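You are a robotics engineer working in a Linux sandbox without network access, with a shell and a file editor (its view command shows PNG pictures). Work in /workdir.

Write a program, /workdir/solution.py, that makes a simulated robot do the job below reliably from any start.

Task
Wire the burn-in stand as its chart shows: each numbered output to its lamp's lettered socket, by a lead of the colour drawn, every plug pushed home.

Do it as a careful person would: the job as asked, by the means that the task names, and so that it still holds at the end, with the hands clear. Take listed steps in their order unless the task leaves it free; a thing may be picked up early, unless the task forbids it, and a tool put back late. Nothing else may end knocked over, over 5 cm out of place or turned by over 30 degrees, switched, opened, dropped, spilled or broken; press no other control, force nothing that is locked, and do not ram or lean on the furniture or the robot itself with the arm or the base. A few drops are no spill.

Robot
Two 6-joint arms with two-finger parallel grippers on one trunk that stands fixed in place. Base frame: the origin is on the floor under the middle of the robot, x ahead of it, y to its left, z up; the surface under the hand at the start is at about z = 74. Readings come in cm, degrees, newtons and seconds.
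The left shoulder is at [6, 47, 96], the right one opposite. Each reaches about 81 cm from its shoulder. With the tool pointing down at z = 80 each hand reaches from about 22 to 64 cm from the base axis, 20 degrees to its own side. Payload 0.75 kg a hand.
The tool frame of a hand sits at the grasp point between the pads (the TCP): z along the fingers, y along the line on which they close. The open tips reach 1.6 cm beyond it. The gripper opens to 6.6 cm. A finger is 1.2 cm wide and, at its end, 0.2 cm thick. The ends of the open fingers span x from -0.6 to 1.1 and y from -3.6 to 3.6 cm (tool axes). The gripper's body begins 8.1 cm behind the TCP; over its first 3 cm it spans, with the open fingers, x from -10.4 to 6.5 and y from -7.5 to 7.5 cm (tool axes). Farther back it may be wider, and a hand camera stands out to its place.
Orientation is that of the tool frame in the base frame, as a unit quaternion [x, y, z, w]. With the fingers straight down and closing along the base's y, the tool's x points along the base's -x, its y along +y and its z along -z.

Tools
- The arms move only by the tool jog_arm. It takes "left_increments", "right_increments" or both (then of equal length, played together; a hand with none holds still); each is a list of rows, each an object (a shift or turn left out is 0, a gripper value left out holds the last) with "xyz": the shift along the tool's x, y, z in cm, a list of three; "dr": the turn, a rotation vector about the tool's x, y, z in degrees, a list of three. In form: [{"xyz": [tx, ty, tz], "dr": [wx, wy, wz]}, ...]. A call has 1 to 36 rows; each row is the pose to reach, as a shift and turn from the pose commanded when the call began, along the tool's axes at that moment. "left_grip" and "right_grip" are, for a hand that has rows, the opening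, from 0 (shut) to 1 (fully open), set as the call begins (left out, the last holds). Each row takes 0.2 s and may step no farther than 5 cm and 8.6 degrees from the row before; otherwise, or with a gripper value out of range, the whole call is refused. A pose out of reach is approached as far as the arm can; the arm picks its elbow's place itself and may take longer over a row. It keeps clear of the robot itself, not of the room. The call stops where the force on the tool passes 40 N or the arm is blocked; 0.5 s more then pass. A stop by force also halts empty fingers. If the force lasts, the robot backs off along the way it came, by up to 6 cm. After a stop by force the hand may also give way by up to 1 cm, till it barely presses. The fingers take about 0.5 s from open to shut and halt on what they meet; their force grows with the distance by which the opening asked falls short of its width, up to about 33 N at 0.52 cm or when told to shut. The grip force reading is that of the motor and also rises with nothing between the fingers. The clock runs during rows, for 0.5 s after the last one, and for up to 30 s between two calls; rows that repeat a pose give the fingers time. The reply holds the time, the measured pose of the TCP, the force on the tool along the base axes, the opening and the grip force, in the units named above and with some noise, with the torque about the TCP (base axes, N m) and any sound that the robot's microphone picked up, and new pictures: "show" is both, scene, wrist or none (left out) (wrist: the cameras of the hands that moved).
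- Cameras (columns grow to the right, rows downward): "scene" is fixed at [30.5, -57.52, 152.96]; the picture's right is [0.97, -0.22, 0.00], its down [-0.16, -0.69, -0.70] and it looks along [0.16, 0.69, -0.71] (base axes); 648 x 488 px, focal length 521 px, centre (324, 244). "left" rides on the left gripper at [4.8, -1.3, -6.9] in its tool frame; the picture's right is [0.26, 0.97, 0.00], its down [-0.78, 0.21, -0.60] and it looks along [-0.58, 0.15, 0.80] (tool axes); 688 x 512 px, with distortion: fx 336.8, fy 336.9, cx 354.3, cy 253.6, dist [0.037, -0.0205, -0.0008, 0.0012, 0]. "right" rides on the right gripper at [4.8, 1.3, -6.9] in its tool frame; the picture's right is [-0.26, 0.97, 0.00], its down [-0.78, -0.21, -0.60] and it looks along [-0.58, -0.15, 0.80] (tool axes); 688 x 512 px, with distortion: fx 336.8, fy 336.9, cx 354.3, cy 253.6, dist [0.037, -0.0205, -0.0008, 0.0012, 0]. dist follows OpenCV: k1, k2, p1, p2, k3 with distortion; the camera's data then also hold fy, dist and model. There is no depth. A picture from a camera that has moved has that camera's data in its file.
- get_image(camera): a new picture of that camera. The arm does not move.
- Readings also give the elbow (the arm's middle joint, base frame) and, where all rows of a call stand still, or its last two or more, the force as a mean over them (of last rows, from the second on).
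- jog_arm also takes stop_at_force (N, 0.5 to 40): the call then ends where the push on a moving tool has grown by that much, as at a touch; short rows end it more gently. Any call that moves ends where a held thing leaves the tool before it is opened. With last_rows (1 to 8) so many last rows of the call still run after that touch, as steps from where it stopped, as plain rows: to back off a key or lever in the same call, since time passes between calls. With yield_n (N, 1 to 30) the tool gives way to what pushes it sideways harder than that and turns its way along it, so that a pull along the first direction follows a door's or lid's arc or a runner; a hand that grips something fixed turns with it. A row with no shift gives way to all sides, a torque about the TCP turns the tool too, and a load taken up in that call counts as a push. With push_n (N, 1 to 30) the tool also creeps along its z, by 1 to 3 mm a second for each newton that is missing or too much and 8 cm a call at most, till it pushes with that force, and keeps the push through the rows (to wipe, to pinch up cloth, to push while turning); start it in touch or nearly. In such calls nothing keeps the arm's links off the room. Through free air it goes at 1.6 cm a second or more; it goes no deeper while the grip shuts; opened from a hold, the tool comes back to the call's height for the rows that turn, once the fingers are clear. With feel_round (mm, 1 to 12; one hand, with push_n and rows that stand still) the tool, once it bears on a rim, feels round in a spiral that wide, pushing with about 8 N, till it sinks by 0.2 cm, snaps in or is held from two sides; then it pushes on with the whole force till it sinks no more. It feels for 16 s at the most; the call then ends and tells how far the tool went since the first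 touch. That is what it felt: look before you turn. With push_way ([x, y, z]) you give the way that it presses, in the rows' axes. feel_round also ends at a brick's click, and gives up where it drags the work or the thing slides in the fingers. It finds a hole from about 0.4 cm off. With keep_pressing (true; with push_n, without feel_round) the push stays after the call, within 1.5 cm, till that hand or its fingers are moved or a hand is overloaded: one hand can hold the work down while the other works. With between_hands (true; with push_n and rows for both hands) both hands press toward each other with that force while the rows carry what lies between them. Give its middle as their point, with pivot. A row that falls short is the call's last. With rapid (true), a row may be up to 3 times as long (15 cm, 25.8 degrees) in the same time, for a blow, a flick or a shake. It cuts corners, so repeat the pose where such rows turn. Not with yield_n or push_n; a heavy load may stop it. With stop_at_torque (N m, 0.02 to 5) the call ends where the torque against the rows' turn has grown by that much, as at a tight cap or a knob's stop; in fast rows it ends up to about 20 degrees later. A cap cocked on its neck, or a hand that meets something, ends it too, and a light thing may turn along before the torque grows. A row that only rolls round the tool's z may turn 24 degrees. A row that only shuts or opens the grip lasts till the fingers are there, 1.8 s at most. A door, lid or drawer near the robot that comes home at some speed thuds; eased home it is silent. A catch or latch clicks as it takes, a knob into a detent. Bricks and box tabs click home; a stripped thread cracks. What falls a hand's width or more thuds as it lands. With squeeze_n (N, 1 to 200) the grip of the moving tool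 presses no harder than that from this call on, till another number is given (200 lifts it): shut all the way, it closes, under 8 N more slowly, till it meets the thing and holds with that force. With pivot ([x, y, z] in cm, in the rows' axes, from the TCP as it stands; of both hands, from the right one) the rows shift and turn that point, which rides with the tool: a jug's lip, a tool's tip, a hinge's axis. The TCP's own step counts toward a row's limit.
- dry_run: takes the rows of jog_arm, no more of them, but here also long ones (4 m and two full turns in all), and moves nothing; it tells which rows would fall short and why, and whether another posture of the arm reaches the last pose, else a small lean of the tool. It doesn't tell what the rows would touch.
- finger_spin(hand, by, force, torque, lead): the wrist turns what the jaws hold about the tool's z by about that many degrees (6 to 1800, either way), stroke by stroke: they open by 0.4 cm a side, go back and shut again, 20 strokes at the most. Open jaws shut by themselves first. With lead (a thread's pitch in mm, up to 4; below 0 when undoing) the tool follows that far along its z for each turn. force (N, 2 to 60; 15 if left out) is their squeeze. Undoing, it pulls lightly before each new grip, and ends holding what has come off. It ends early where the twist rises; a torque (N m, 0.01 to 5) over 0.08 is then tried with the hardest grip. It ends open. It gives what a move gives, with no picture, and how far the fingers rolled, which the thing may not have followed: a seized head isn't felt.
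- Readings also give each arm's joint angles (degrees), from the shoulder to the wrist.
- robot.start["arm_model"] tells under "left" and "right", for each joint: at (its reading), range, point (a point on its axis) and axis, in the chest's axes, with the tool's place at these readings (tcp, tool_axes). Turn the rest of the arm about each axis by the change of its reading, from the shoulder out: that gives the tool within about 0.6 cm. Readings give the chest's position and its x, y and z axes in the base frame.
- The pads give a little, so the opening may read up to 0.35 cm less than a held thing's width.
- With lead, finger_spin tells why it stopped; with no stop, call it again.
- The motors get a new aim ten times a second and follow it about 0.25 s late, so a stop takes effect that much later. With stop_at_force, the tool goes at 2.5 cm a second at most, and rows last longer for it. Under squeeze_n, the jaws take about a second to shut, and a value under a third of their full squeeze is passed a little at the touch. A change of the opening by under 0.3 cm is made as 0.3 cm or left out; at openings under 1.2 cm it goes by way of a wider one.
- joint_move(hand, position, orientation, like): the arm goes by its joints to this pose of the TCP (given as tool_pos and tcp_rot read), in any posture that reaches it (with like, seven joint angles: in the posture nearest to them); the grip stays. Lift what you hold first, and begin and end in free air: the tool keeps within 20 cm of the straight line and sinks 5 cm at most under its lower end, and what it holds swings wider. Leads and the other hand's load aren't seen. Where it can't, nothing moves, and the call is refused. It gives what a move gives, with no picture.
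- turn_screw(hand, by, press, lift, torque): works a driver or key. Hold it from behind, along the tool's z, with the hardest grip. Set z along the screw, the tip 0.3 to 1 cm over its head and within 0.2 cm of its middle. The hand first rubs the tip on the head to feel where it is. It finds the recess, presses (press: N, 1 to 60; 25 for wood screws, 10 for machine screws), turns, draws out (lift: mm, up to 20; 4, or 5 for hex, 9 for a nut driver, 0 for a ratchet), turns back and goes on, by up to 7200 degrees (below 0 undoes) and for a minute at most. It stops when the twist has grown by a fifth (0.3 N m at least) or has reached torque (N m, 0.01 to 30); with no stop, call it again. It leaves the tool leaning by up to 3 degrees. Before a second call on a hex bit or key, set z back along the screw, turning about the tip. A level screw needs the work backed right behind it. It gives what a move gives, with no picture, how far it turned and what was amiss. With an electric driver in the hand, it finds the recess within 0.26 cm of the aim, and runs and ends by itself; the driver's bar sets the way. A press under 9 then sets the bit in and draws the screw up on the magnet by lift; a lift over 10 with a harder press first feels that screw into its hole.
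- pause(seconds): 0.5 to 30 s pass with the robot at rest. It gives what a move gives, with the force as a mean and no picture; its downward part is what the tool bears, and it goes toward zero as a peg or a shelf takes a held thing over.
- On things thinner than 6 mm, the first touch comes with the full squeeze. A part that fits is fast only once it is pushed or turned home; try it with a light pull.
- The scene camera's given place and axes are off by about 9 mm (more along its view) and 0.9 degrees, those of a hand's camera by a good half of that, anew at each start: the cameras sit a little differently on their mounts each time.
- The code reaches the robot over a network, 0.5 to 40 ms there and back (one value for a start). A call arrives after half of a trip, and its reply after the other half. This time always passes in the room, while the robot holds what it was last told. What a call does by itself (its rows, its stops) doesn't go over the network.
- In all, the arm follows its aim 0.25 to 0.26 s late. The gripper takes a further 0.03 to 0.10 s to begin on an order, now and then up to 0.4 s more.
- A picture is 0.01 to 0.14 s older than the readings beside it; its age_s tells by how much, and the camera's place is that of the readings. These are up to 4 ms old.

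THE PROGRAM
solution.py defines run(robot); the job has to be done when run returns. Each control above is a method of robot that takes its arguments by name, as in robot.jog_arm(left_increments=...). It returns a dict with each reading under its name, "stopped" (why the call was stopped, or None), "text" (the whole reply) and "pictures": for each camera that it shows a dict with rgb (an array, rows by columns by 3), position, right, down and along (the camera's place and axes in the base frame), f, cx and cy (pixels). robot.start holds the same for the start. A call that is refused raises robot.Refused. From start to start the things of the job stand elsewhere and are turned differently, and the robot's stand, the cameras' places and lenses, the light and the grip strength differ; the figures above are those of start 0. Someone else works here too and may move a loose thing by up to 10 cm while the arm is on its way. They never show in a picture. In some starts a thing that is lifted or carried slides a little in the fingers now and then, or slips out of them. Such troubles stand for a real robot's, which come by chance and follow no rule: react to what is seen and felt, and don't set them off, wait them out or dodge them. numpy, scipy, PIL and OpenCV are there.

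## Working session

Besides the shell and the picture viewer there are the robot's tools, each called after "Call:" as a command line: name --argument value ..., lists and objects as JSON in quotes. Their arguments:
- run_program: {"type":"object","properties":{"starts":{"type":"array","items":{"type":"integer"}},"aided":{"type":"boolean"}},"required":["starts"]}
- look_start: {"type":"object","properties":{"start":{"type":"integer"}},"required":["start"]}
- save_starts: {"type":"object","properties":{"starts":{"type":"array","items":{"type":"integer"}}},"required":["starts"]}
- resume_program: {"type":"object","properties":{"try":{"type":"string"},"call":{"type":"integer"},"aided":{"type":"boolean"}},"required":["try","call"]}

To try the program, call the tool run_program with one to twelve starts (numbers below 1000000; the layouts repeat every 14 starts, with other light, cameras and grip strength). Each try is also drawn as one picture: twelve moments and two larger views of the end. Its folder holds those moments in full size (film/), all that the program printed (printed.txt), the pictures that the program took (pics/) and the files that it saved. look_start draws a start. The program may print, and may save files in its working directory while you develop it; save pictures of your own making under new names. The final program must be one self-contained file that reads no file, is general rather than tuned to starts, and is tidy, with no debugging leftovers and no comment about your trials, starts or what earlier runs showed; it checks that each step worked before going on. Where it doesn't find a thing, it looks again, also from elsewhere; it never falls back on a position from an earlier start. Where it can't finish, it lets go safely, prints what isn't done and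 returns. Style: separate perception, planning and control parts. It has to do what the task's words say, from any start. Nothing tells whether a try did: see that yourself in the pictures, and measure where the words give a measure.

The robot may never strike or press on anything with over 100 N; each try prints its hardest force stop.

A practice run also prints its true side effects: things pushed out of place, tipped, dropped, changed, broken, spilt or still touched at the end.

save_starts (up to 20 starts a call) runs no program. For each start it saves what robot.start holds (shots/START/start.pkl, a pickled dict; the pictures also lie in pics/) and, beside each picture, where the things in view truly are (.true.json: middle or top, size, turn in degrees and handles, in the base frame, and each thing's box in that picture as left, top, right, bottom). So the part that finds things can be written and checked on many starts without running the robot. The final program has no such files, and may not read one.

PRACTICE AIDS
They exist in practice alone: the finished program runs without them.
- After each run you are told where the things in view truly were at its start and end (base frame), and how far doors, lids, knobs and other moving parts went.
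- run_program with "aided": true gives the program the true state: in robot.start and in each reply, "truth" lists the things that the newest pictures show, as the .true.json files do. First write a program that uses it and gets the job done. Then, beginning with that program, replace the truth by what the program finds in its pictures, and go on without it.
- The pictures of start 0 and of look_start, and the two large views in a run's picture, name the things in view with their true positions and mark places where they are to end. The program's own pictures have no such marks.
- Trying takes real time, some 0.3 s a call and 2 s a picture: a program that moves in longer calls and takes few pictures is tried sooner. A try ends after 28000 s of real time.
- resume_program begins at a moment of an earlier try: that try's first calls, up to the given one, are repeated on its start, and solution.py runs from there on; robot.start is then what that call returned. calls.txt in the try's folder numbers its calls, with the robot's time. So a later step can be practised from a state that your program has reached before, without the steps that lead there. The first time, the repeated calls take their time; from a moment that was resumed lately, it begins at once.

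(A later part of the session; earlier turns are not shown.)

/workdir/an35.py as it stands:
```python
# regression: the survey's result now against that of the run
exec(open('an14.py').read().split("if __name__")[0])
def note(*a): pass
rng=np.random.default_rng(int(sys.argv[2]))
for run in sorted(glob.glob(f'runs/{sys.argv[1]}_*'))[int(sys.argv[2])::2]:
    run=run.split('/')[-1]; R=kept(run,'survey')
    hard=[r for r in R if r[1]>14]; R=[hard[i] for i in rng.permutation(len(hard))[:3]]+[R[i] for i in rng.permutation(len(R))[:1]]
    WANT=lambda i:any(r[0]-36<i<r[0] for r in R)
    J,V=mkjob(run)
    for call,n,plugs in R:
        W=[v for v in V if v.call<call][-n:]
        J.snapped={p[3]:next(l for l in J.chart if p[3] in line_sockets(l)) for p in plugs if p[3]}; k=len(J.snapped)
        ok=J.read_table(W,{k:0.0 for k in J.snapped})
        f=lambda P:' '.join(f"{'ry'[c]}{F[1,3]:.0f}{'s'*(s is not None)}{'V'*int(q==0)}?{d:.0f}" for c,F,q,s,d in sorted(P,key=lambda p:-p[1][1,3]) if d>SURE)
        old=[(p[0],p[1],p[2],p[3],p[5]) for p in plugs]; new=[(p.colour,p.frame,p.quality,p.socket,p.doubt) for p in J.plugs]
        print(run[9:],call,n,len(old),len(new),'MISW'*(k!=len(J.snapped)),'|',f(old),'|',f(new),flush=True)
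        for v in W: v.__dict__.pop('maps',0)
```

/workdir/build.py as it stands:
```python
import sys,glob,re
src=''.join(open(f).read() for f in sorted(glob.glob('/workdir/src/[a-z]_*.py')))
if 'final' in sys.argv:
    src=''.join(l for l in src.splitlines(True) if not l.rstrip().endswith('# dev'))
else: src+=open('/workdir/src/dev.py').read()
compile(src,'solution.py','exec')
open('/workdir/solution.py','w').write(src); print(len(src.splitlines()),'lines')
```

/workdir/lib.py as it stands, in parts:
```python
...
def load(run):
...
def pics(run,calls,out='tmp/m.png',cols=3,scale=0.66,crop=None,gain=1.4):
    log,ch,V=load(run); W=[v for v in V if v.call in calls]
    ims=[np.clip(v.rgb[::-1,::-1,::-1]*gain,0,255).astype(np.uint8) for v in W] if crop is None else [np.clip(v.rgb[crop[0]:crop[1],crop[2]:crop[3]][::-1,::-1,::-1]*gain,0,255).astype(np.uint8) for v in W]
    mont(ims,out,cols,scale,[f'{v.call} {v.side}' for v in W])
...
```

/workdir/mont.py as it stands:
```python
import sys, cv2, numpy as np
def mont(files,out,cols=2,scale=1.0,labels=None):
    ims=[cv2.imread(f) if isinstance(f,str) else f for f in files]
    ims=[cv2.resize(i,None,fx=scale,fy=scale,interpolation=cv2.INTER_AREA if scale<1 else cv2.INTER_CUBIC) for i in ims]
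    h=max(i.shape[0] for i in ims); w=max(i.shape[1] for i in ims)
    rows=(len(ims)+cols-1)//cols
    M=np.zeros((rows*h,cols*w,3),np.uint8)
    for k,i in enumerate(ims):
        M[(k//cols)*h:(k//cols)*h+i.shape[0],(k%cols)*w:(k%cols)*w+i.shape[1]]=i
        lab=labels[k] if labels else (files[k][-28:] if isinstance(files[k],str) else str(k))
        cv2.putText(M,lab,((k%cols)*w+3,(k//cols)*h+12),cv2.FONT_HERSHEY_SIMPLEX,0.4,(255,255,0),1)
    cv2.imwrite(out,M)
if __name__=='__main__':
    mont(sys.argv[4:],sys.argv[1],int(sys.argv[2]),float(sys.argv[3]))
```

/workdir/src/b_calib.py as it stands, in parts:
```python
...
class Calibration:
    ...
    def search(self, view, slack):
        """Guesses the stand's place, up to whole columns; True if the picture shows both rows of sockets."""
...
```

View /workdir/runs/018_start34/film.png

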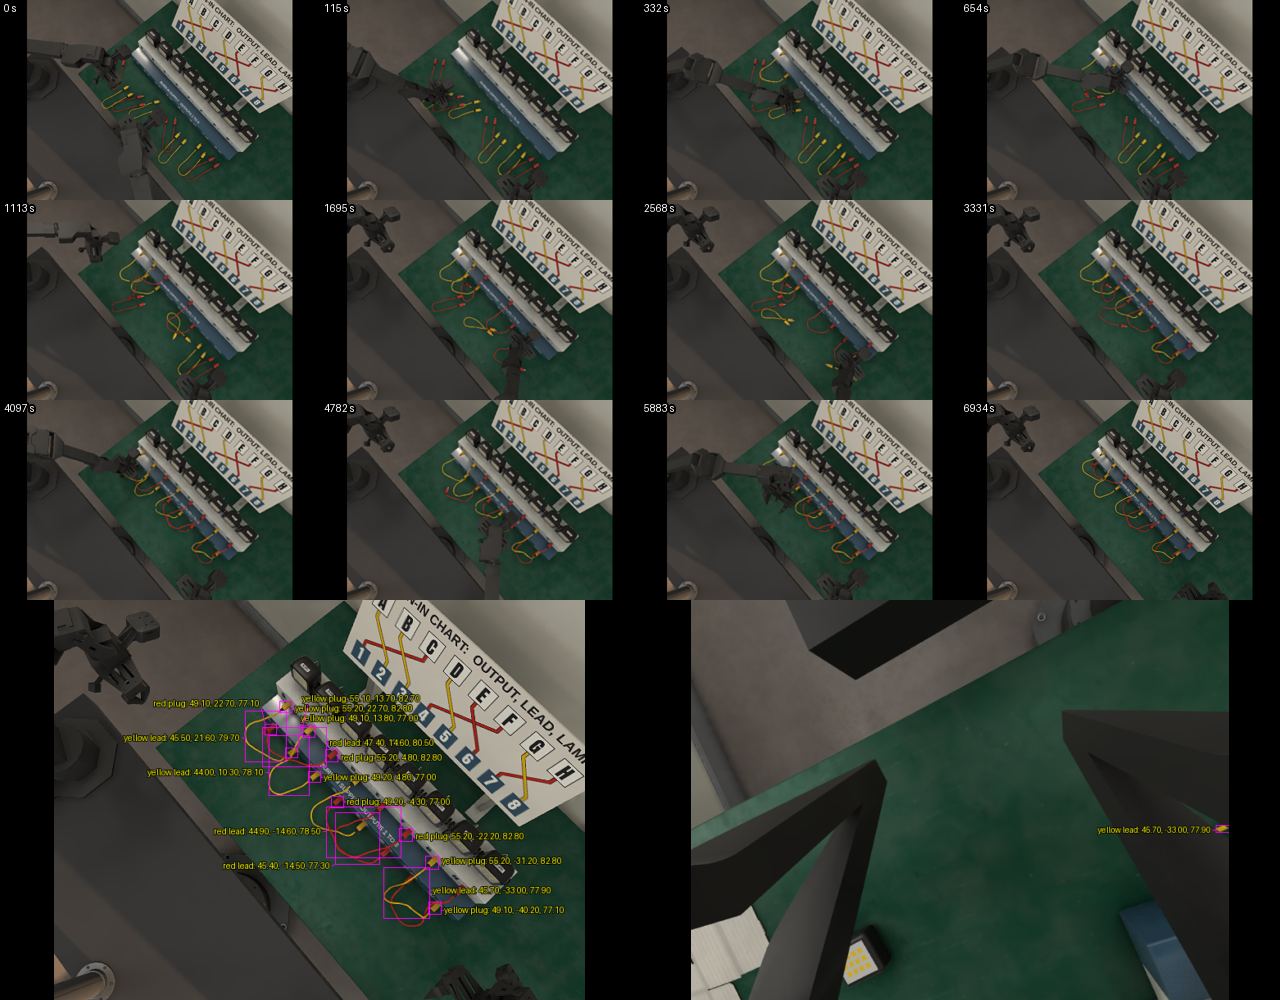

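```bash
cd /workdir; for r in runs/014_* runs/017_* runs/018_*; do n=$(wc -l < $r/calls.txt); p=$(ls $r/pics | grep -c png); echo $r calls $n pics $p simt $(tail -1 $r/calls.txt | cut -d' ' -f2) $(stat -c %y $r/film.png | cut -c12-19) notes $(stat -c %y $r/notes.txt | cut -c12-19) firstpic $(stat -c %y $r/pics/$(ls -tr $r/pics | head -1) | cut -c12-19) lastpic $(stat -c %y $r/pics/$(ls -tr $r/pics | tail -1) | cut -c12-19) $(grep cpu $r/notes.txt | tail -1); done; ls -l --time-style=full-iso old | tail -8; df -h . | tail -1
```

```text
runs/014_start17 calls 1010 pics 618 simt 3156.6 00:00:00 notes 14:34:52 firstpic 00:00:00 lastpic 00:00:00 -- t 3156.6 1011 cpu 573.035756397
runs/014_start21 calls 1975 pics 1201 simt 6228.8 00:00:00 notes 15:35:32 firstpic 00:00:00 lastpic 00:00:00 -- t 6228.8 1976 cpu 1138.395903179
runs/014_start29 calls 852 pics 432 simt 2389.8 00:00:00 notes 14:09:32 firstpic 00:00:00 lastpic 00:00:00 -- t 2389.8 853 cpu 363.679608225
runs/014_start30 calls 1224 pics 664 simt 3544.6 00:00:00 notes 14:30:24 firstpic 00:00:00 lastpic 00:00:00 -- t 3544.6 1225 cpu 570.061361836
runs/014_start32 calls 962 pics 531 simt 2828.7 00:00:00 notes 14:17:31 firstpic 00:00:00 lastpic 00:00:00 -- t 2828.7 963 cpu 488.702900677
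runs/014_start33 calls 835 pics 420 simt 2346.7 00:00:00 notes 14:10:20 firstpic 00:00:00 lastpic 00:00:00 -- t 2346.7 836 cpu 353.180466512
runs/014_start36 calls 922 pics 483 simt 2675.8 00:00:00 notes 14:14:58 firstpic 00:00:00 lastpic 00:00:00 -- t 2675.8 923 cpu 447.452615499
runs/014_start38 calls 883 pics 451 simt 2479.7 00:00:00 notes 14:11:14 firstpic 00:00:00 lastpic 00:00:00 -- t 2479.7 884 cpu 367.714900938
runs/014_start39 calls 842 pics 420 simt 2285.2 00:00:00 notes 14:09:50 firstpic 00:00:00 lastpic 00:00:00 -- t 2285.2 843 cpu 343.957926864
runs/014_start41 calls 842 pics 424 simt 2335.0 00:00:00 notes 14:09:56 firstpic 00:00:00 lastpic 00:00:00 -- t 2335.0 843 cpu 335.785062164
runs/017_start16 calls 935 pics 481 simt 2637.3 00:00:00 notes 17:35:45 firstpic 00:00:00 lastpic 00:00:00 -- t 2637.3 936 cpu 391.416337049
runs/017_start18 calls 1037 pics 599 simt 3130.9 00:00:00 notes 17:43:41 firstpic 00:00:00 lastpic 00:00:00 -- t 3130.9 1038 cpu 500.774381466
runs/017_start22 calls 1316 pics 724 simt 3930.8 00:00:00 notes 17:58:36 firstpic 00:00:00 lastpic 00:00:00 -- t 3930.8 1317 cpu 682.812892223
runs/017_start31 calls 2095 pics 1418 simt 7024.2 00:00:00 notes 18:45:30 firstpic 00:00:00 lastpic 00:00:00 -- t 7024.2 2096 cpu 1405.383616038
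runs/017_start34 calls 2591 pics 1751 simt 9155.6 00:00:00 notes 19:23:21 firstpic 00:00:00 lastpic 00:00:00 -- t 9155.6 2592 cpu 2098.39941594
runs/017_start35 calls 1832 pics 1048 simt 5507.4 00:00:00 notes 18:17:31 firstpic 00:00:00 lastpic 00:00:00 -- t 5507.4 1833 cpu 947.370928645
runs/017_start40 calls 835 pics 427 simt 2311.3 00:00:00 notes 17:31:02 firstpic 00:00:00 lastpic 00:00:00 -- t 2311.3 836 cpu 362.740605752
runs/018_start34 calls 2289 pics 862 simt 6933.9 00:00:00 notes 21:35:57 firstpic 00:00:00 lastpic 00:00:00 -- t 6933.9 1636 cpu 689.072053155
drwxr-xr-x 2 agent agent 4096 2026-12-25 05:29:51.682086379 +0000 src_008
drwxr-xr-x 2 agent agent 4096 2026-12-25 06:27:33.882149323 +0000 src_010
drwxr-xr-x 2 agent agent 4096 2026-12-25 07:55:50.342262033 +0000 src_011
drwxr-xr-x 2 agent agent 4096 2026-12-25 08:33:35.130957395 +0000 src_012
drwxr-xr-x 2 agent agent 4096 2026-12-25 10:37:20.307435807 +0000 src_013
drwxr-xr-x 2 agent agent 4096 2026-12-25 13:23:23.048024009 +0000 src_014
drwxr-xr-x 2 agent agent 4096 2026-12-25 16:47:31.375147330 +0000 src_017
drwxr-xr-x 2 agent agent 4096 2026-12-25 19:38:07.610661470 +0000 src_017b
/dev/vda        252G   17G   65G  21% /
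```

```bash
cd /workdir; python3 build.py; (timeout 900 python3 an35.py 017 0 > tmp/reg0.txt 2>&1 &); python3 - <<'EOF'
import glob,re
for f in sorted(glob.glob('runs/01[3478]_*/notes.txt')):
    L=open(f).read().split('\n'); out=[]
    sv=[l for l in L if l.startswith('survey')]
    pr=sum('proud' in l for l in sv)
    for i,l in enumerate(L):
        if l.startswith('MOVE') and re.search(r'\[ *(49|55|44|50)\.\d+ +-?\d+\.\d* +(7[67]|8[23])\.',l):
            j=i+1; snap=False; last=''
            while j<len(L) and not L[j].startswith('survey'):
                if L[j].startswith(' push'): snap|='snap' in L[j]; last=re.search(r'\[ *(-?[\d.]+)',L[j]).group(1)
                j+=1
            prev=[s for s in L[:i] if s.startswith('survey')][-1]
            out.append((re.search(r'-> (\(.*?\))',l).group(1) if re.search(r'-> (\(\d.*?\))',l) else '?','SNAP' if snap else '-',last,'P' if 'proud' in prev else ''))
    print(f[5:16],len(sv),'proud in',pr,out[:8])
EOF
python3 short.py 014_start21 -q | cut -c1-110 | tail -45
```

```text
2125 lines
013_start15 25 proud in 2 []
013_start17 68 proud in 30 []
013_start19 24 proud in 3 []
013_start20 27 proud in 4 []
013_start21 82 proud in 19 [('(1, 3)', '-', '0.06', 'P'), ('(0, 4)', '-', '-0.01', 'P'), ('(0, 4)', '-', '-0.01', 'P'), ('(0, 4)', '-', '0.03', 'P')]
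013_start23 23 proud in 4 []
013_start25 19 proud in 0 []
013_start26 28 proud in 1 []
013_start27 21 proud in 0 []
013_start28 23 proud in 12 [('(0, 1)', '-', '0.06', 'P')]
014_start17 38 proud in 12 [('(1, 5)', '-', '', 'P'), ('(1, 5)', '-', '0.13', 'P')]
014_start21 75 proud in 6 [('(0, 4)', '-', '0.03', 'P')]
014_start29 24 proud in 6 []
014_start30 40 proud in 1 [('(0, 1)', '-', '', ''), ('(1, 3)', '-', '0.04', 'P')]
014_start32 31 proud in 2 []
014_start33 23 proud in 0 []
014_start36 26 proud in 4 []
014_start38 25 proud in 2 []
014_start39 23 proud in 6 []
014_start41 23 proud in 3 []
017_start16 28 proud in 2 []
017_start18 36 proud in 5 []
017_start22 44 proud in 30 [('(1, 2)', '-', '0.12', 'P'), ('(1, 1)', '-', '0.11', 'P')]
017_start31 92 proud in 42 []
017_start34 116 proud in 35 [('(1, 4)', '-', '0.1', 'P')]
017_start35 68 proud in 44 [('(1, 1)', '-', '-0.22', 'P'), ('(1, 1)', '-', '-0.12', 'P'), ('(1, 1)', '-', '-0.16', 'P'), ('(1, 1)', '-', '-0.18', 'P'), ('(1, 1)', '-', '-0.12', ''), ('(1, 1)', '-', '-0.15', 'P'), ('(1, 1)', '-', '-0.15', ''), ('(1, 1)', '-', '-0.17', '')]
017_start40 24 proud in 3 []
018_start34 52 proud in 37 []
1266 L35 r(44,-10,0.1) h-2 TOW 41,-9>37,-9 h-161 r l8 r0 gcord c15.7
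   SETBACK the fingers did not close on the cord alone 1278
1309 L35 r(44,-10,0.0) h1 (1, 5) r l28 r0 g2 c16.4
   SETBACK the fingers did not close on the plug alone 1320
1350 L35 r(44,-10,0.0) h1 (1, 5) r l28 r0 g0 c18.0
   SETBACK the fingers did not close on the plug alone 1361
1376 L35 r(44,-10,0.0) h6 (1, 5) r l28 r0 g5 c19.0
   SETBACK the fingers did not close on the plug alone 1388
1403 L35 r(44,-10,0.0) h14 TOW 43,-9>35,-4 h-139 r Fl0 r0 gcord c17.5
1430 L35 r(37,-5,0.3) h38 (1, 5) r l28 r0 g2 c16.5
   STOPPED 1441 stopped in row 19 (right hand): the force on the tool changed by as much as was asked; the com
   SETBACK the arm was stopped on its way 1444
1460 L35 r(44,-9,0.1) h18 (1, 5) r l28 r0 g3 c20.6
   STOPPED 1471 stopped in row 19 (right hand): the force on the tool changed by as much as was asked; the com
   SETBACK the arm was stopped on its way 1474
1505 L35 r(43,-10,-0.0) h-2 (1, 5) r l28 r0 g3 c19.6
   SETBACK the plug has slid in the fingers 1519
1534 L35 r(44,-10,0.0) h4 (1, 5) r l28 r0 g3 c20.6
   STOPPED 1545 stopped in row 18 (right hand): the force on the tool changed by as much as was asked; the com
   SETBACK the arm was stopped on its way 1548
1564 L35 r(44,-10,-0.0) h-4 (1, 5) r l28 r0 g3 c20.6
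   STOPPED 1575 stopped in row 19 (right hand): the force on the tool changed by as much as was asked; the com
   SETBACK the arm was stopped on its way 1578
1594 L35 r(43,-10,-0.0) h5 (1, 5) r l28 r0 g3 c19.6
   SETBACK the fingers did not close on the plug alone 1606
1621 L35 r(43,-10,-0.0) h17 (1, 5) r l35 r0 g1 c20.7
   SETBACK the fingers did not close on the plug alone 1633
1648 L35 r(43,-10,-0.0) h25 (1, 5) r l28 r0 g8 c20.3
   SETBACK the fingers did not close on the plug alone 1660
1675 L35 r(43,-10,0.0) h25 (1, 5) r l28 r0 g6 c23.2
   SETBACK the fingers did not close on the plug alone 1687
1702 L43 y(50,1,2.4) h0 (0, 4) l l28 r0 g0 c4.0
1735 L35 r(43,-10,0.0) h30 TOW 40,-11>36,-11 h-51 r l8 r0 gcord c17.6
   SETBACK the fingers did not close on the cord alone 1745
1760 L35 r(44,-9,0.1) h30 TOW 41,-9>36,-6 h-167 r l8 r0 gcord c21.2
1789 L35 r(40,-6,0.3) h69 (1, 5) r l28 r0 g0 c16.0
   SETBACK the plug has slid in the fingers 1803
1818 L35 r(43,-10,0.3) h1 (1, 5) r l35 r0 g4 c23.4
   SETBACK the fingers did not close on the plug alone 1830
1845 L35 r(43,-9,0.2) h14 TOW 42,-7>35,-3 h-83 r Fl0 r0 gcord c23.9
   SETBACK the fingers did not close on the cord alone 1856
1886 L35 r(43,-9,0.2) h17 TOW 40,-10>36,-10 h-160 r l8 r0 gcord c26.1
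   SETBACK something is in the way of the fingers 1893
1923 L35 r(43,-9,0.2) h14 (1, 5) r l28 r0 g11 c26.2
S 1975 28 16 of 16 [((1, 1), 37, 'P'), ((0, 2), 37, 'P'), ((0, 3), 35, ''), ((1, 5), 35, '')]
```

```bash
cd /workdir; cat an45.py | head -30; cat > an54.py <<'EOF'
exec(open('lib.py').read())
run=sys.argv[1]; calls=eval(sys.argv[2])
WANT=lambda i:i in calls
pics(run,calls,cols=3,scale=0.72)
EOF
grep -n "SETBACK\|MOVE" runs/018_start34/notes.txt | sed -n 22,30p | cut -c1-100; ls runs/018_start34/pics | head -3; python3 - <<'EOF'
import pickle
log=pickle.load(open('runs/018_start34/log.pkl','rb'))
print([i for i,(n,kw,r) in enumerate(log) if r.get('pictures') and 595<i<642])
EOF
```

```text
import sys
src=open('seq.py').read().replace("if not lo<=call<=hi or","if call not in CALLS or")
CALLS=eval(sys.argv[1]); sys.argv=['seq.py',sys.argv[2],sys.argv[3],'0','9999']+sys.argv[4:]
src=src.replace("exec(open('lib.py').read())","exec(open('lib.py').read())\nWANT=lambda i:any(c-36<i<c for c in CALLS)").replace('s=8,','s=11,').replace('x0=15','x0=19')
exec(src)
245:SETBACK the arm was stopped on its way 513
249:MOVE (0, 2, 0) r [41.18  8.04 74.6 ] -37 -> ('Transfer', array([41.18,  8.04, 74.6 ]), array([42
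258:MOVE (0, 2, 0) r [42.89 19.81 74.51] -15 -> (0, 0) left hold [  0. -28.   0.] roll 0 grip 3 cost
274:SETBACK the arm was stopped on its way 580
278:MOVE (0, 2, 0) r [37.04 14.89 74.43] 16 -> (0, 0) left hold [  0. -28.   0.] roll 0 grip 3 cost 
298:SETBACK something holds the plug off its socket 626
302:MOVE (0, 2, 0) r [42.77  9.51 74.47] -11 -> (0, 0) left hold [  0. -28.   0.] roll 0 grip 2 cost
317:SETBACK the plug can't be pushed home as it is held 665
321:MOVE (0, 2, 0) r [42.91  9.77 74.49] -13 -> (0, 0) left hold [  0. -28.   0.] roll 0 grip 0 cost
1010_right.json
1010_right.png
1011_right.json
[599, 600, 606, 607, 611, 615, 626, 627, 628, 629, 630, 631, 633, 634, 635, 636, 637, 638, 639, 640]
```

```bash
cd /workdir; python3 - <<'EOF'
import pickle,cv2,numpy as np,glob,os
from mont import mont
def find(run,call,off=0):
    for s in ('left','right'):
        f=f'runs/{run}/pics/{call+off:03d}_{s}.png'
        if os.path.exists(f): return f
fs=sorted(glob.glob('runs/018_start34/pics/*.png'),key=lambda f:int(f.split('/')[-1].split('_')[0]))
log=pickle.load(open('runs/018_start34/log.pkl','rb'))
idx=[(i,c) for i,(n,kw,r) in enumerate(log) for c in r.get('pictures',{})]
print(len(fs),len(idx),fs[:4],idx[:4])
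by={}
for c in ('left','right'):
    F=[f for f in fs if c in f]; I=[i for i,k in idx if k==c]
    F=F[len(F)-len(I):]
    by.update({i:f for i,f in zip(I,F)})
calls=[606,615,627,628,629,630]
mont([np.clip(cv2.imread(by[c])[::-1,::-1]*1.4,0,255).astype(np.uint8) for c in calls],'tmp/m.png',3,0.75,[str(c) for c in calls])
EOF
sed -n 278,298p runs/018_start34/notes.txt | cut -c1-160
```

```text
862 862 ['runs/018_start34/pics/721_right.png', 'runs/018_start34/pics/725_left.png', 'runs/018_start34/pics/726_left.png', 'runs/018_start34/pics/727_left.png'] [(0, 'right'), (4, 'left'), (5, 'left'), (6, 'left')]
MOVE (0, 2, 0) r [37.04 14.89 74.43] 16 -> (0, 0) left hold [  0. -28.   0.] roll 0 grip 3 cost 2.1 land None down [ 0. -3.] call 596
 approach 1 [-0.19 -0.11  0.29 -3.95  2.91 -0.11] 0.89 0 z 0.87
 approach 2 [-0.23 -0.11  0.31 -3.67  4.03  0.12] 0.87 0 z 0.89
 down 0.9 [-0.02 -0.1  -0.85  0.11 -0.14 -0.09] [-1.7  1.8  0.2]
 down 0.5 [-0.05  0.25 -0.62 -0.06 -0.11  0.06] [-2.   2.8  0.8]
 down 0.2 [-0.2   0.24 -0.41  0.32  0.56  0.04] [ 1.5 -0.1  2. ]
 down 0 [ 0.    0.22 -0.13  0.5  -0.07  0.01] [-1.  -0.5  0.5]
 shut 1.2
 held [-0.55 -0.22  0.41 -1.35  3.14 -1.06] 0.81 0 1.19 tips [ 0.16 -0.72  1.06 -0.18] gap 0.25
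 held [-0.12 -0.07  0.12 -0.82  1.59 -1.  ] 0.79 0 1.19 tips [ 0.3  -0.82  1.19 -0.26] gap 0.14
 near [-2.06 -0.36 -0.39] [-0.99 -0.44 -1.44 -0.75 -0.1   0.15] [-0.    0.02 -0.  ]
 held [ 0.02 -0.04  0.01 -1.17 -0.7  -0.73] 0.79 0 1.19 tips [ 0.27 -0.83  1.16 -0.27] gap 0.17
 near [-2.02 -0.47 -0.31] [-1.28 -0.55 -1.54 -0.73 -0.32 -0.47] [-0.    0.02 -0.  ]
 held [-0.11 -0.05  0.24 -0.74 -6.92 -1.41] 0.8 0 1.19 tips [ 0.24 -1.1   1.19 -0.66] gap 0.06
 near [-1.99 -0.49 -0.28] [-1.43 -0.59 -1.21 -0.51 -0.27 -0.35] [-0.    0.02 -0.  ]
 nudged [-1.98 -0.48 -0.29] [-2.26 -0.78 -1.26 -1.38 -0.67  0.17] [-14.9   2.5   4.4]
 nudged [-1.97 -0.48 -0.29] [-3.07 -0.98 -1.3  -2.23 -1.06  0.8 ] [-18.6   0.5   3.6]
 nudged [-1.92 -0.47 -0.27] [-3.87 -1.15 -1.48 -2.68 -1.19  0.44] [-24.3  -0.9   5.7]
 nudged [-1.9  -0.45 -0.28] [-4.69 -1.3  -1.81 -2.59 -1.12 -0.  ] [-26.3  -1.6   5.5]
 failed: something holds the plug off its socket
SETBACK something holds the plug off its socket 626
```

View /workdir/tmp/m.png

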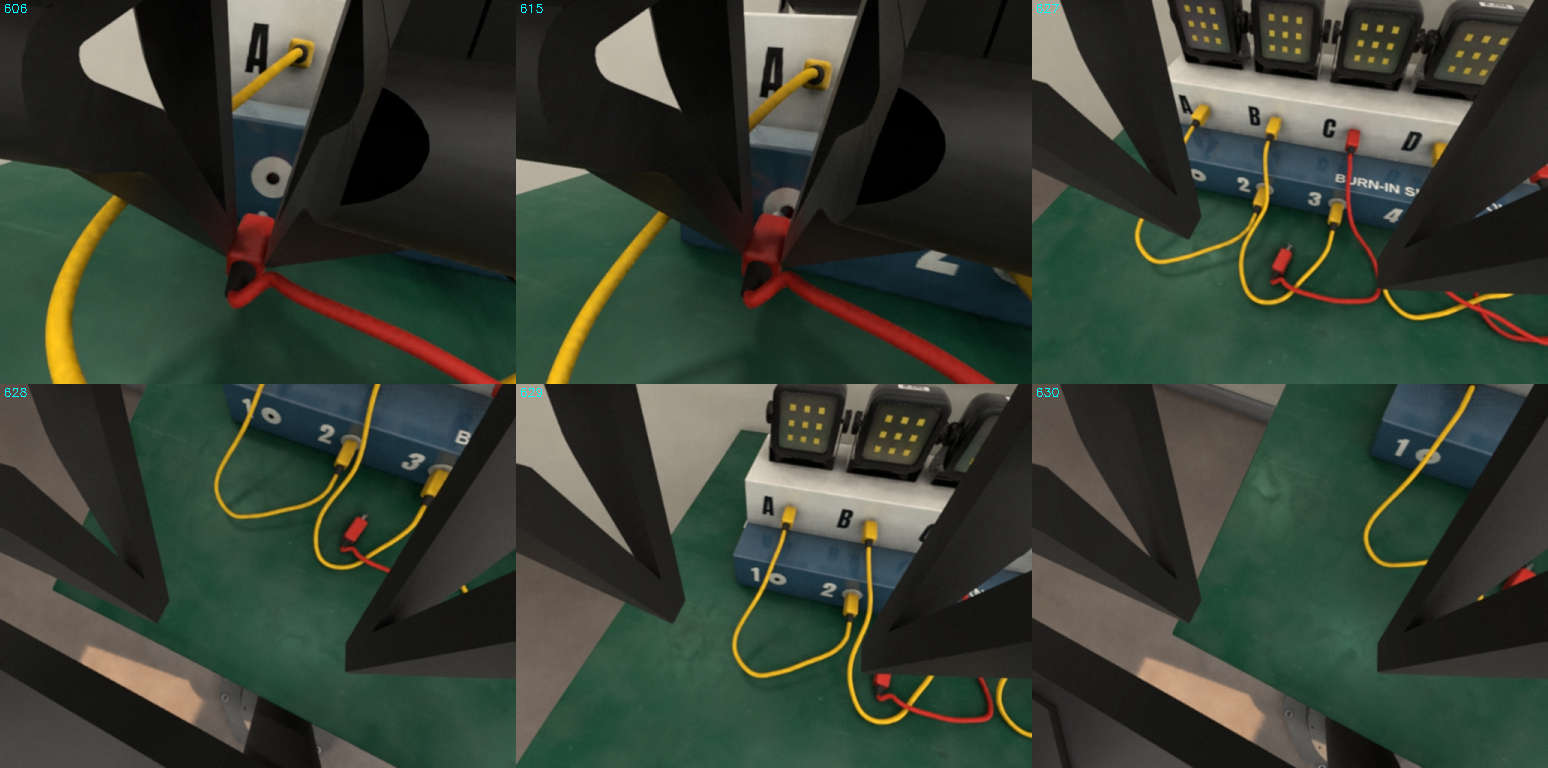

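```bash
cd /workdir; python3 - <<'EOF'
import glob,re,collections
S=collections.defaultdict(list)
for f in sorted(glob.glob('runs/01[2347]_*/notes.txt')):
    L=open(f).read().split('\n'); mv=[]
    for l in L:
        if l.startswith('MOVE'):
            m=re.search(r'-> \((\d), (\d)\)',l); mv.append([l[6]+l[9],m and int(m.group(1)),True])
        elif l.startswith('SETBACK') and mv: mv[-1][2]=False
    for line in sorted({m[0] for m in mv}):
        M=[m for m in mv if m[0]==line]
        ok=[i for i,m in enumerate(M) if m[1] is not None and m[2]]
        if not ok: continue
        second=next((i for i in ok if M[i][1]!=M[ok[0]][1]),99)
        S[line,M[ok[0]][1]].append((ok[0],second-ok[0]-1,f[5:16]))
for k in sorted(S): print(k,len(S[k]),'before',sum(a for a,b,c in S[k]),'between',[b for a,b,c in S[k] if b],[c for a,b,c in S[k] if b>4])
EOF
cat tmp/reg0.txt | cut -c1-200
```

```text
('02', 0) 25 before 36 between [2, 1, 1, 1, 1, 5, 2, 1, 2] ['014_start30']
('02', 1) 11 before 15 between [8, 3, 2, 1, 1, 1, 97] ['012_start13', '017_start34']
('10', 0) 31 before 4 between [3] []
('10', 1) 6 before 0 between [6, 6] ['012_start2/', '014_start30']
('21', 0) 4 before 2 between [1] []
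('21', 1) 32 before 42 between [1, 1, 1, 1, 4] []
('35', 0) 33 before 48 between [22, 2, 2] ['014_start21']
('35', 1) 3 before 1 between [8, 1, 2] ['012_start11']
('43', 0) 18 before 38 between [1] []
('43', 1) 19 before 12 between [4, 2, 2, 1, 3] []
('54', 0) 34 before 0 between [1, 2] []
('54', 1) 2 before 0 between [1, 1] []
('67', 0) 37 before 12 between [] []
('76', 0) 35 before 21 between [1, 3, 1, 1, 2, 2] []
('76', 1) 2 before 2 between [1, 1] []
16 667 14 16 16  |  | 
22 763 28 16 16  | y-41?29 y-41V?29 | 
```

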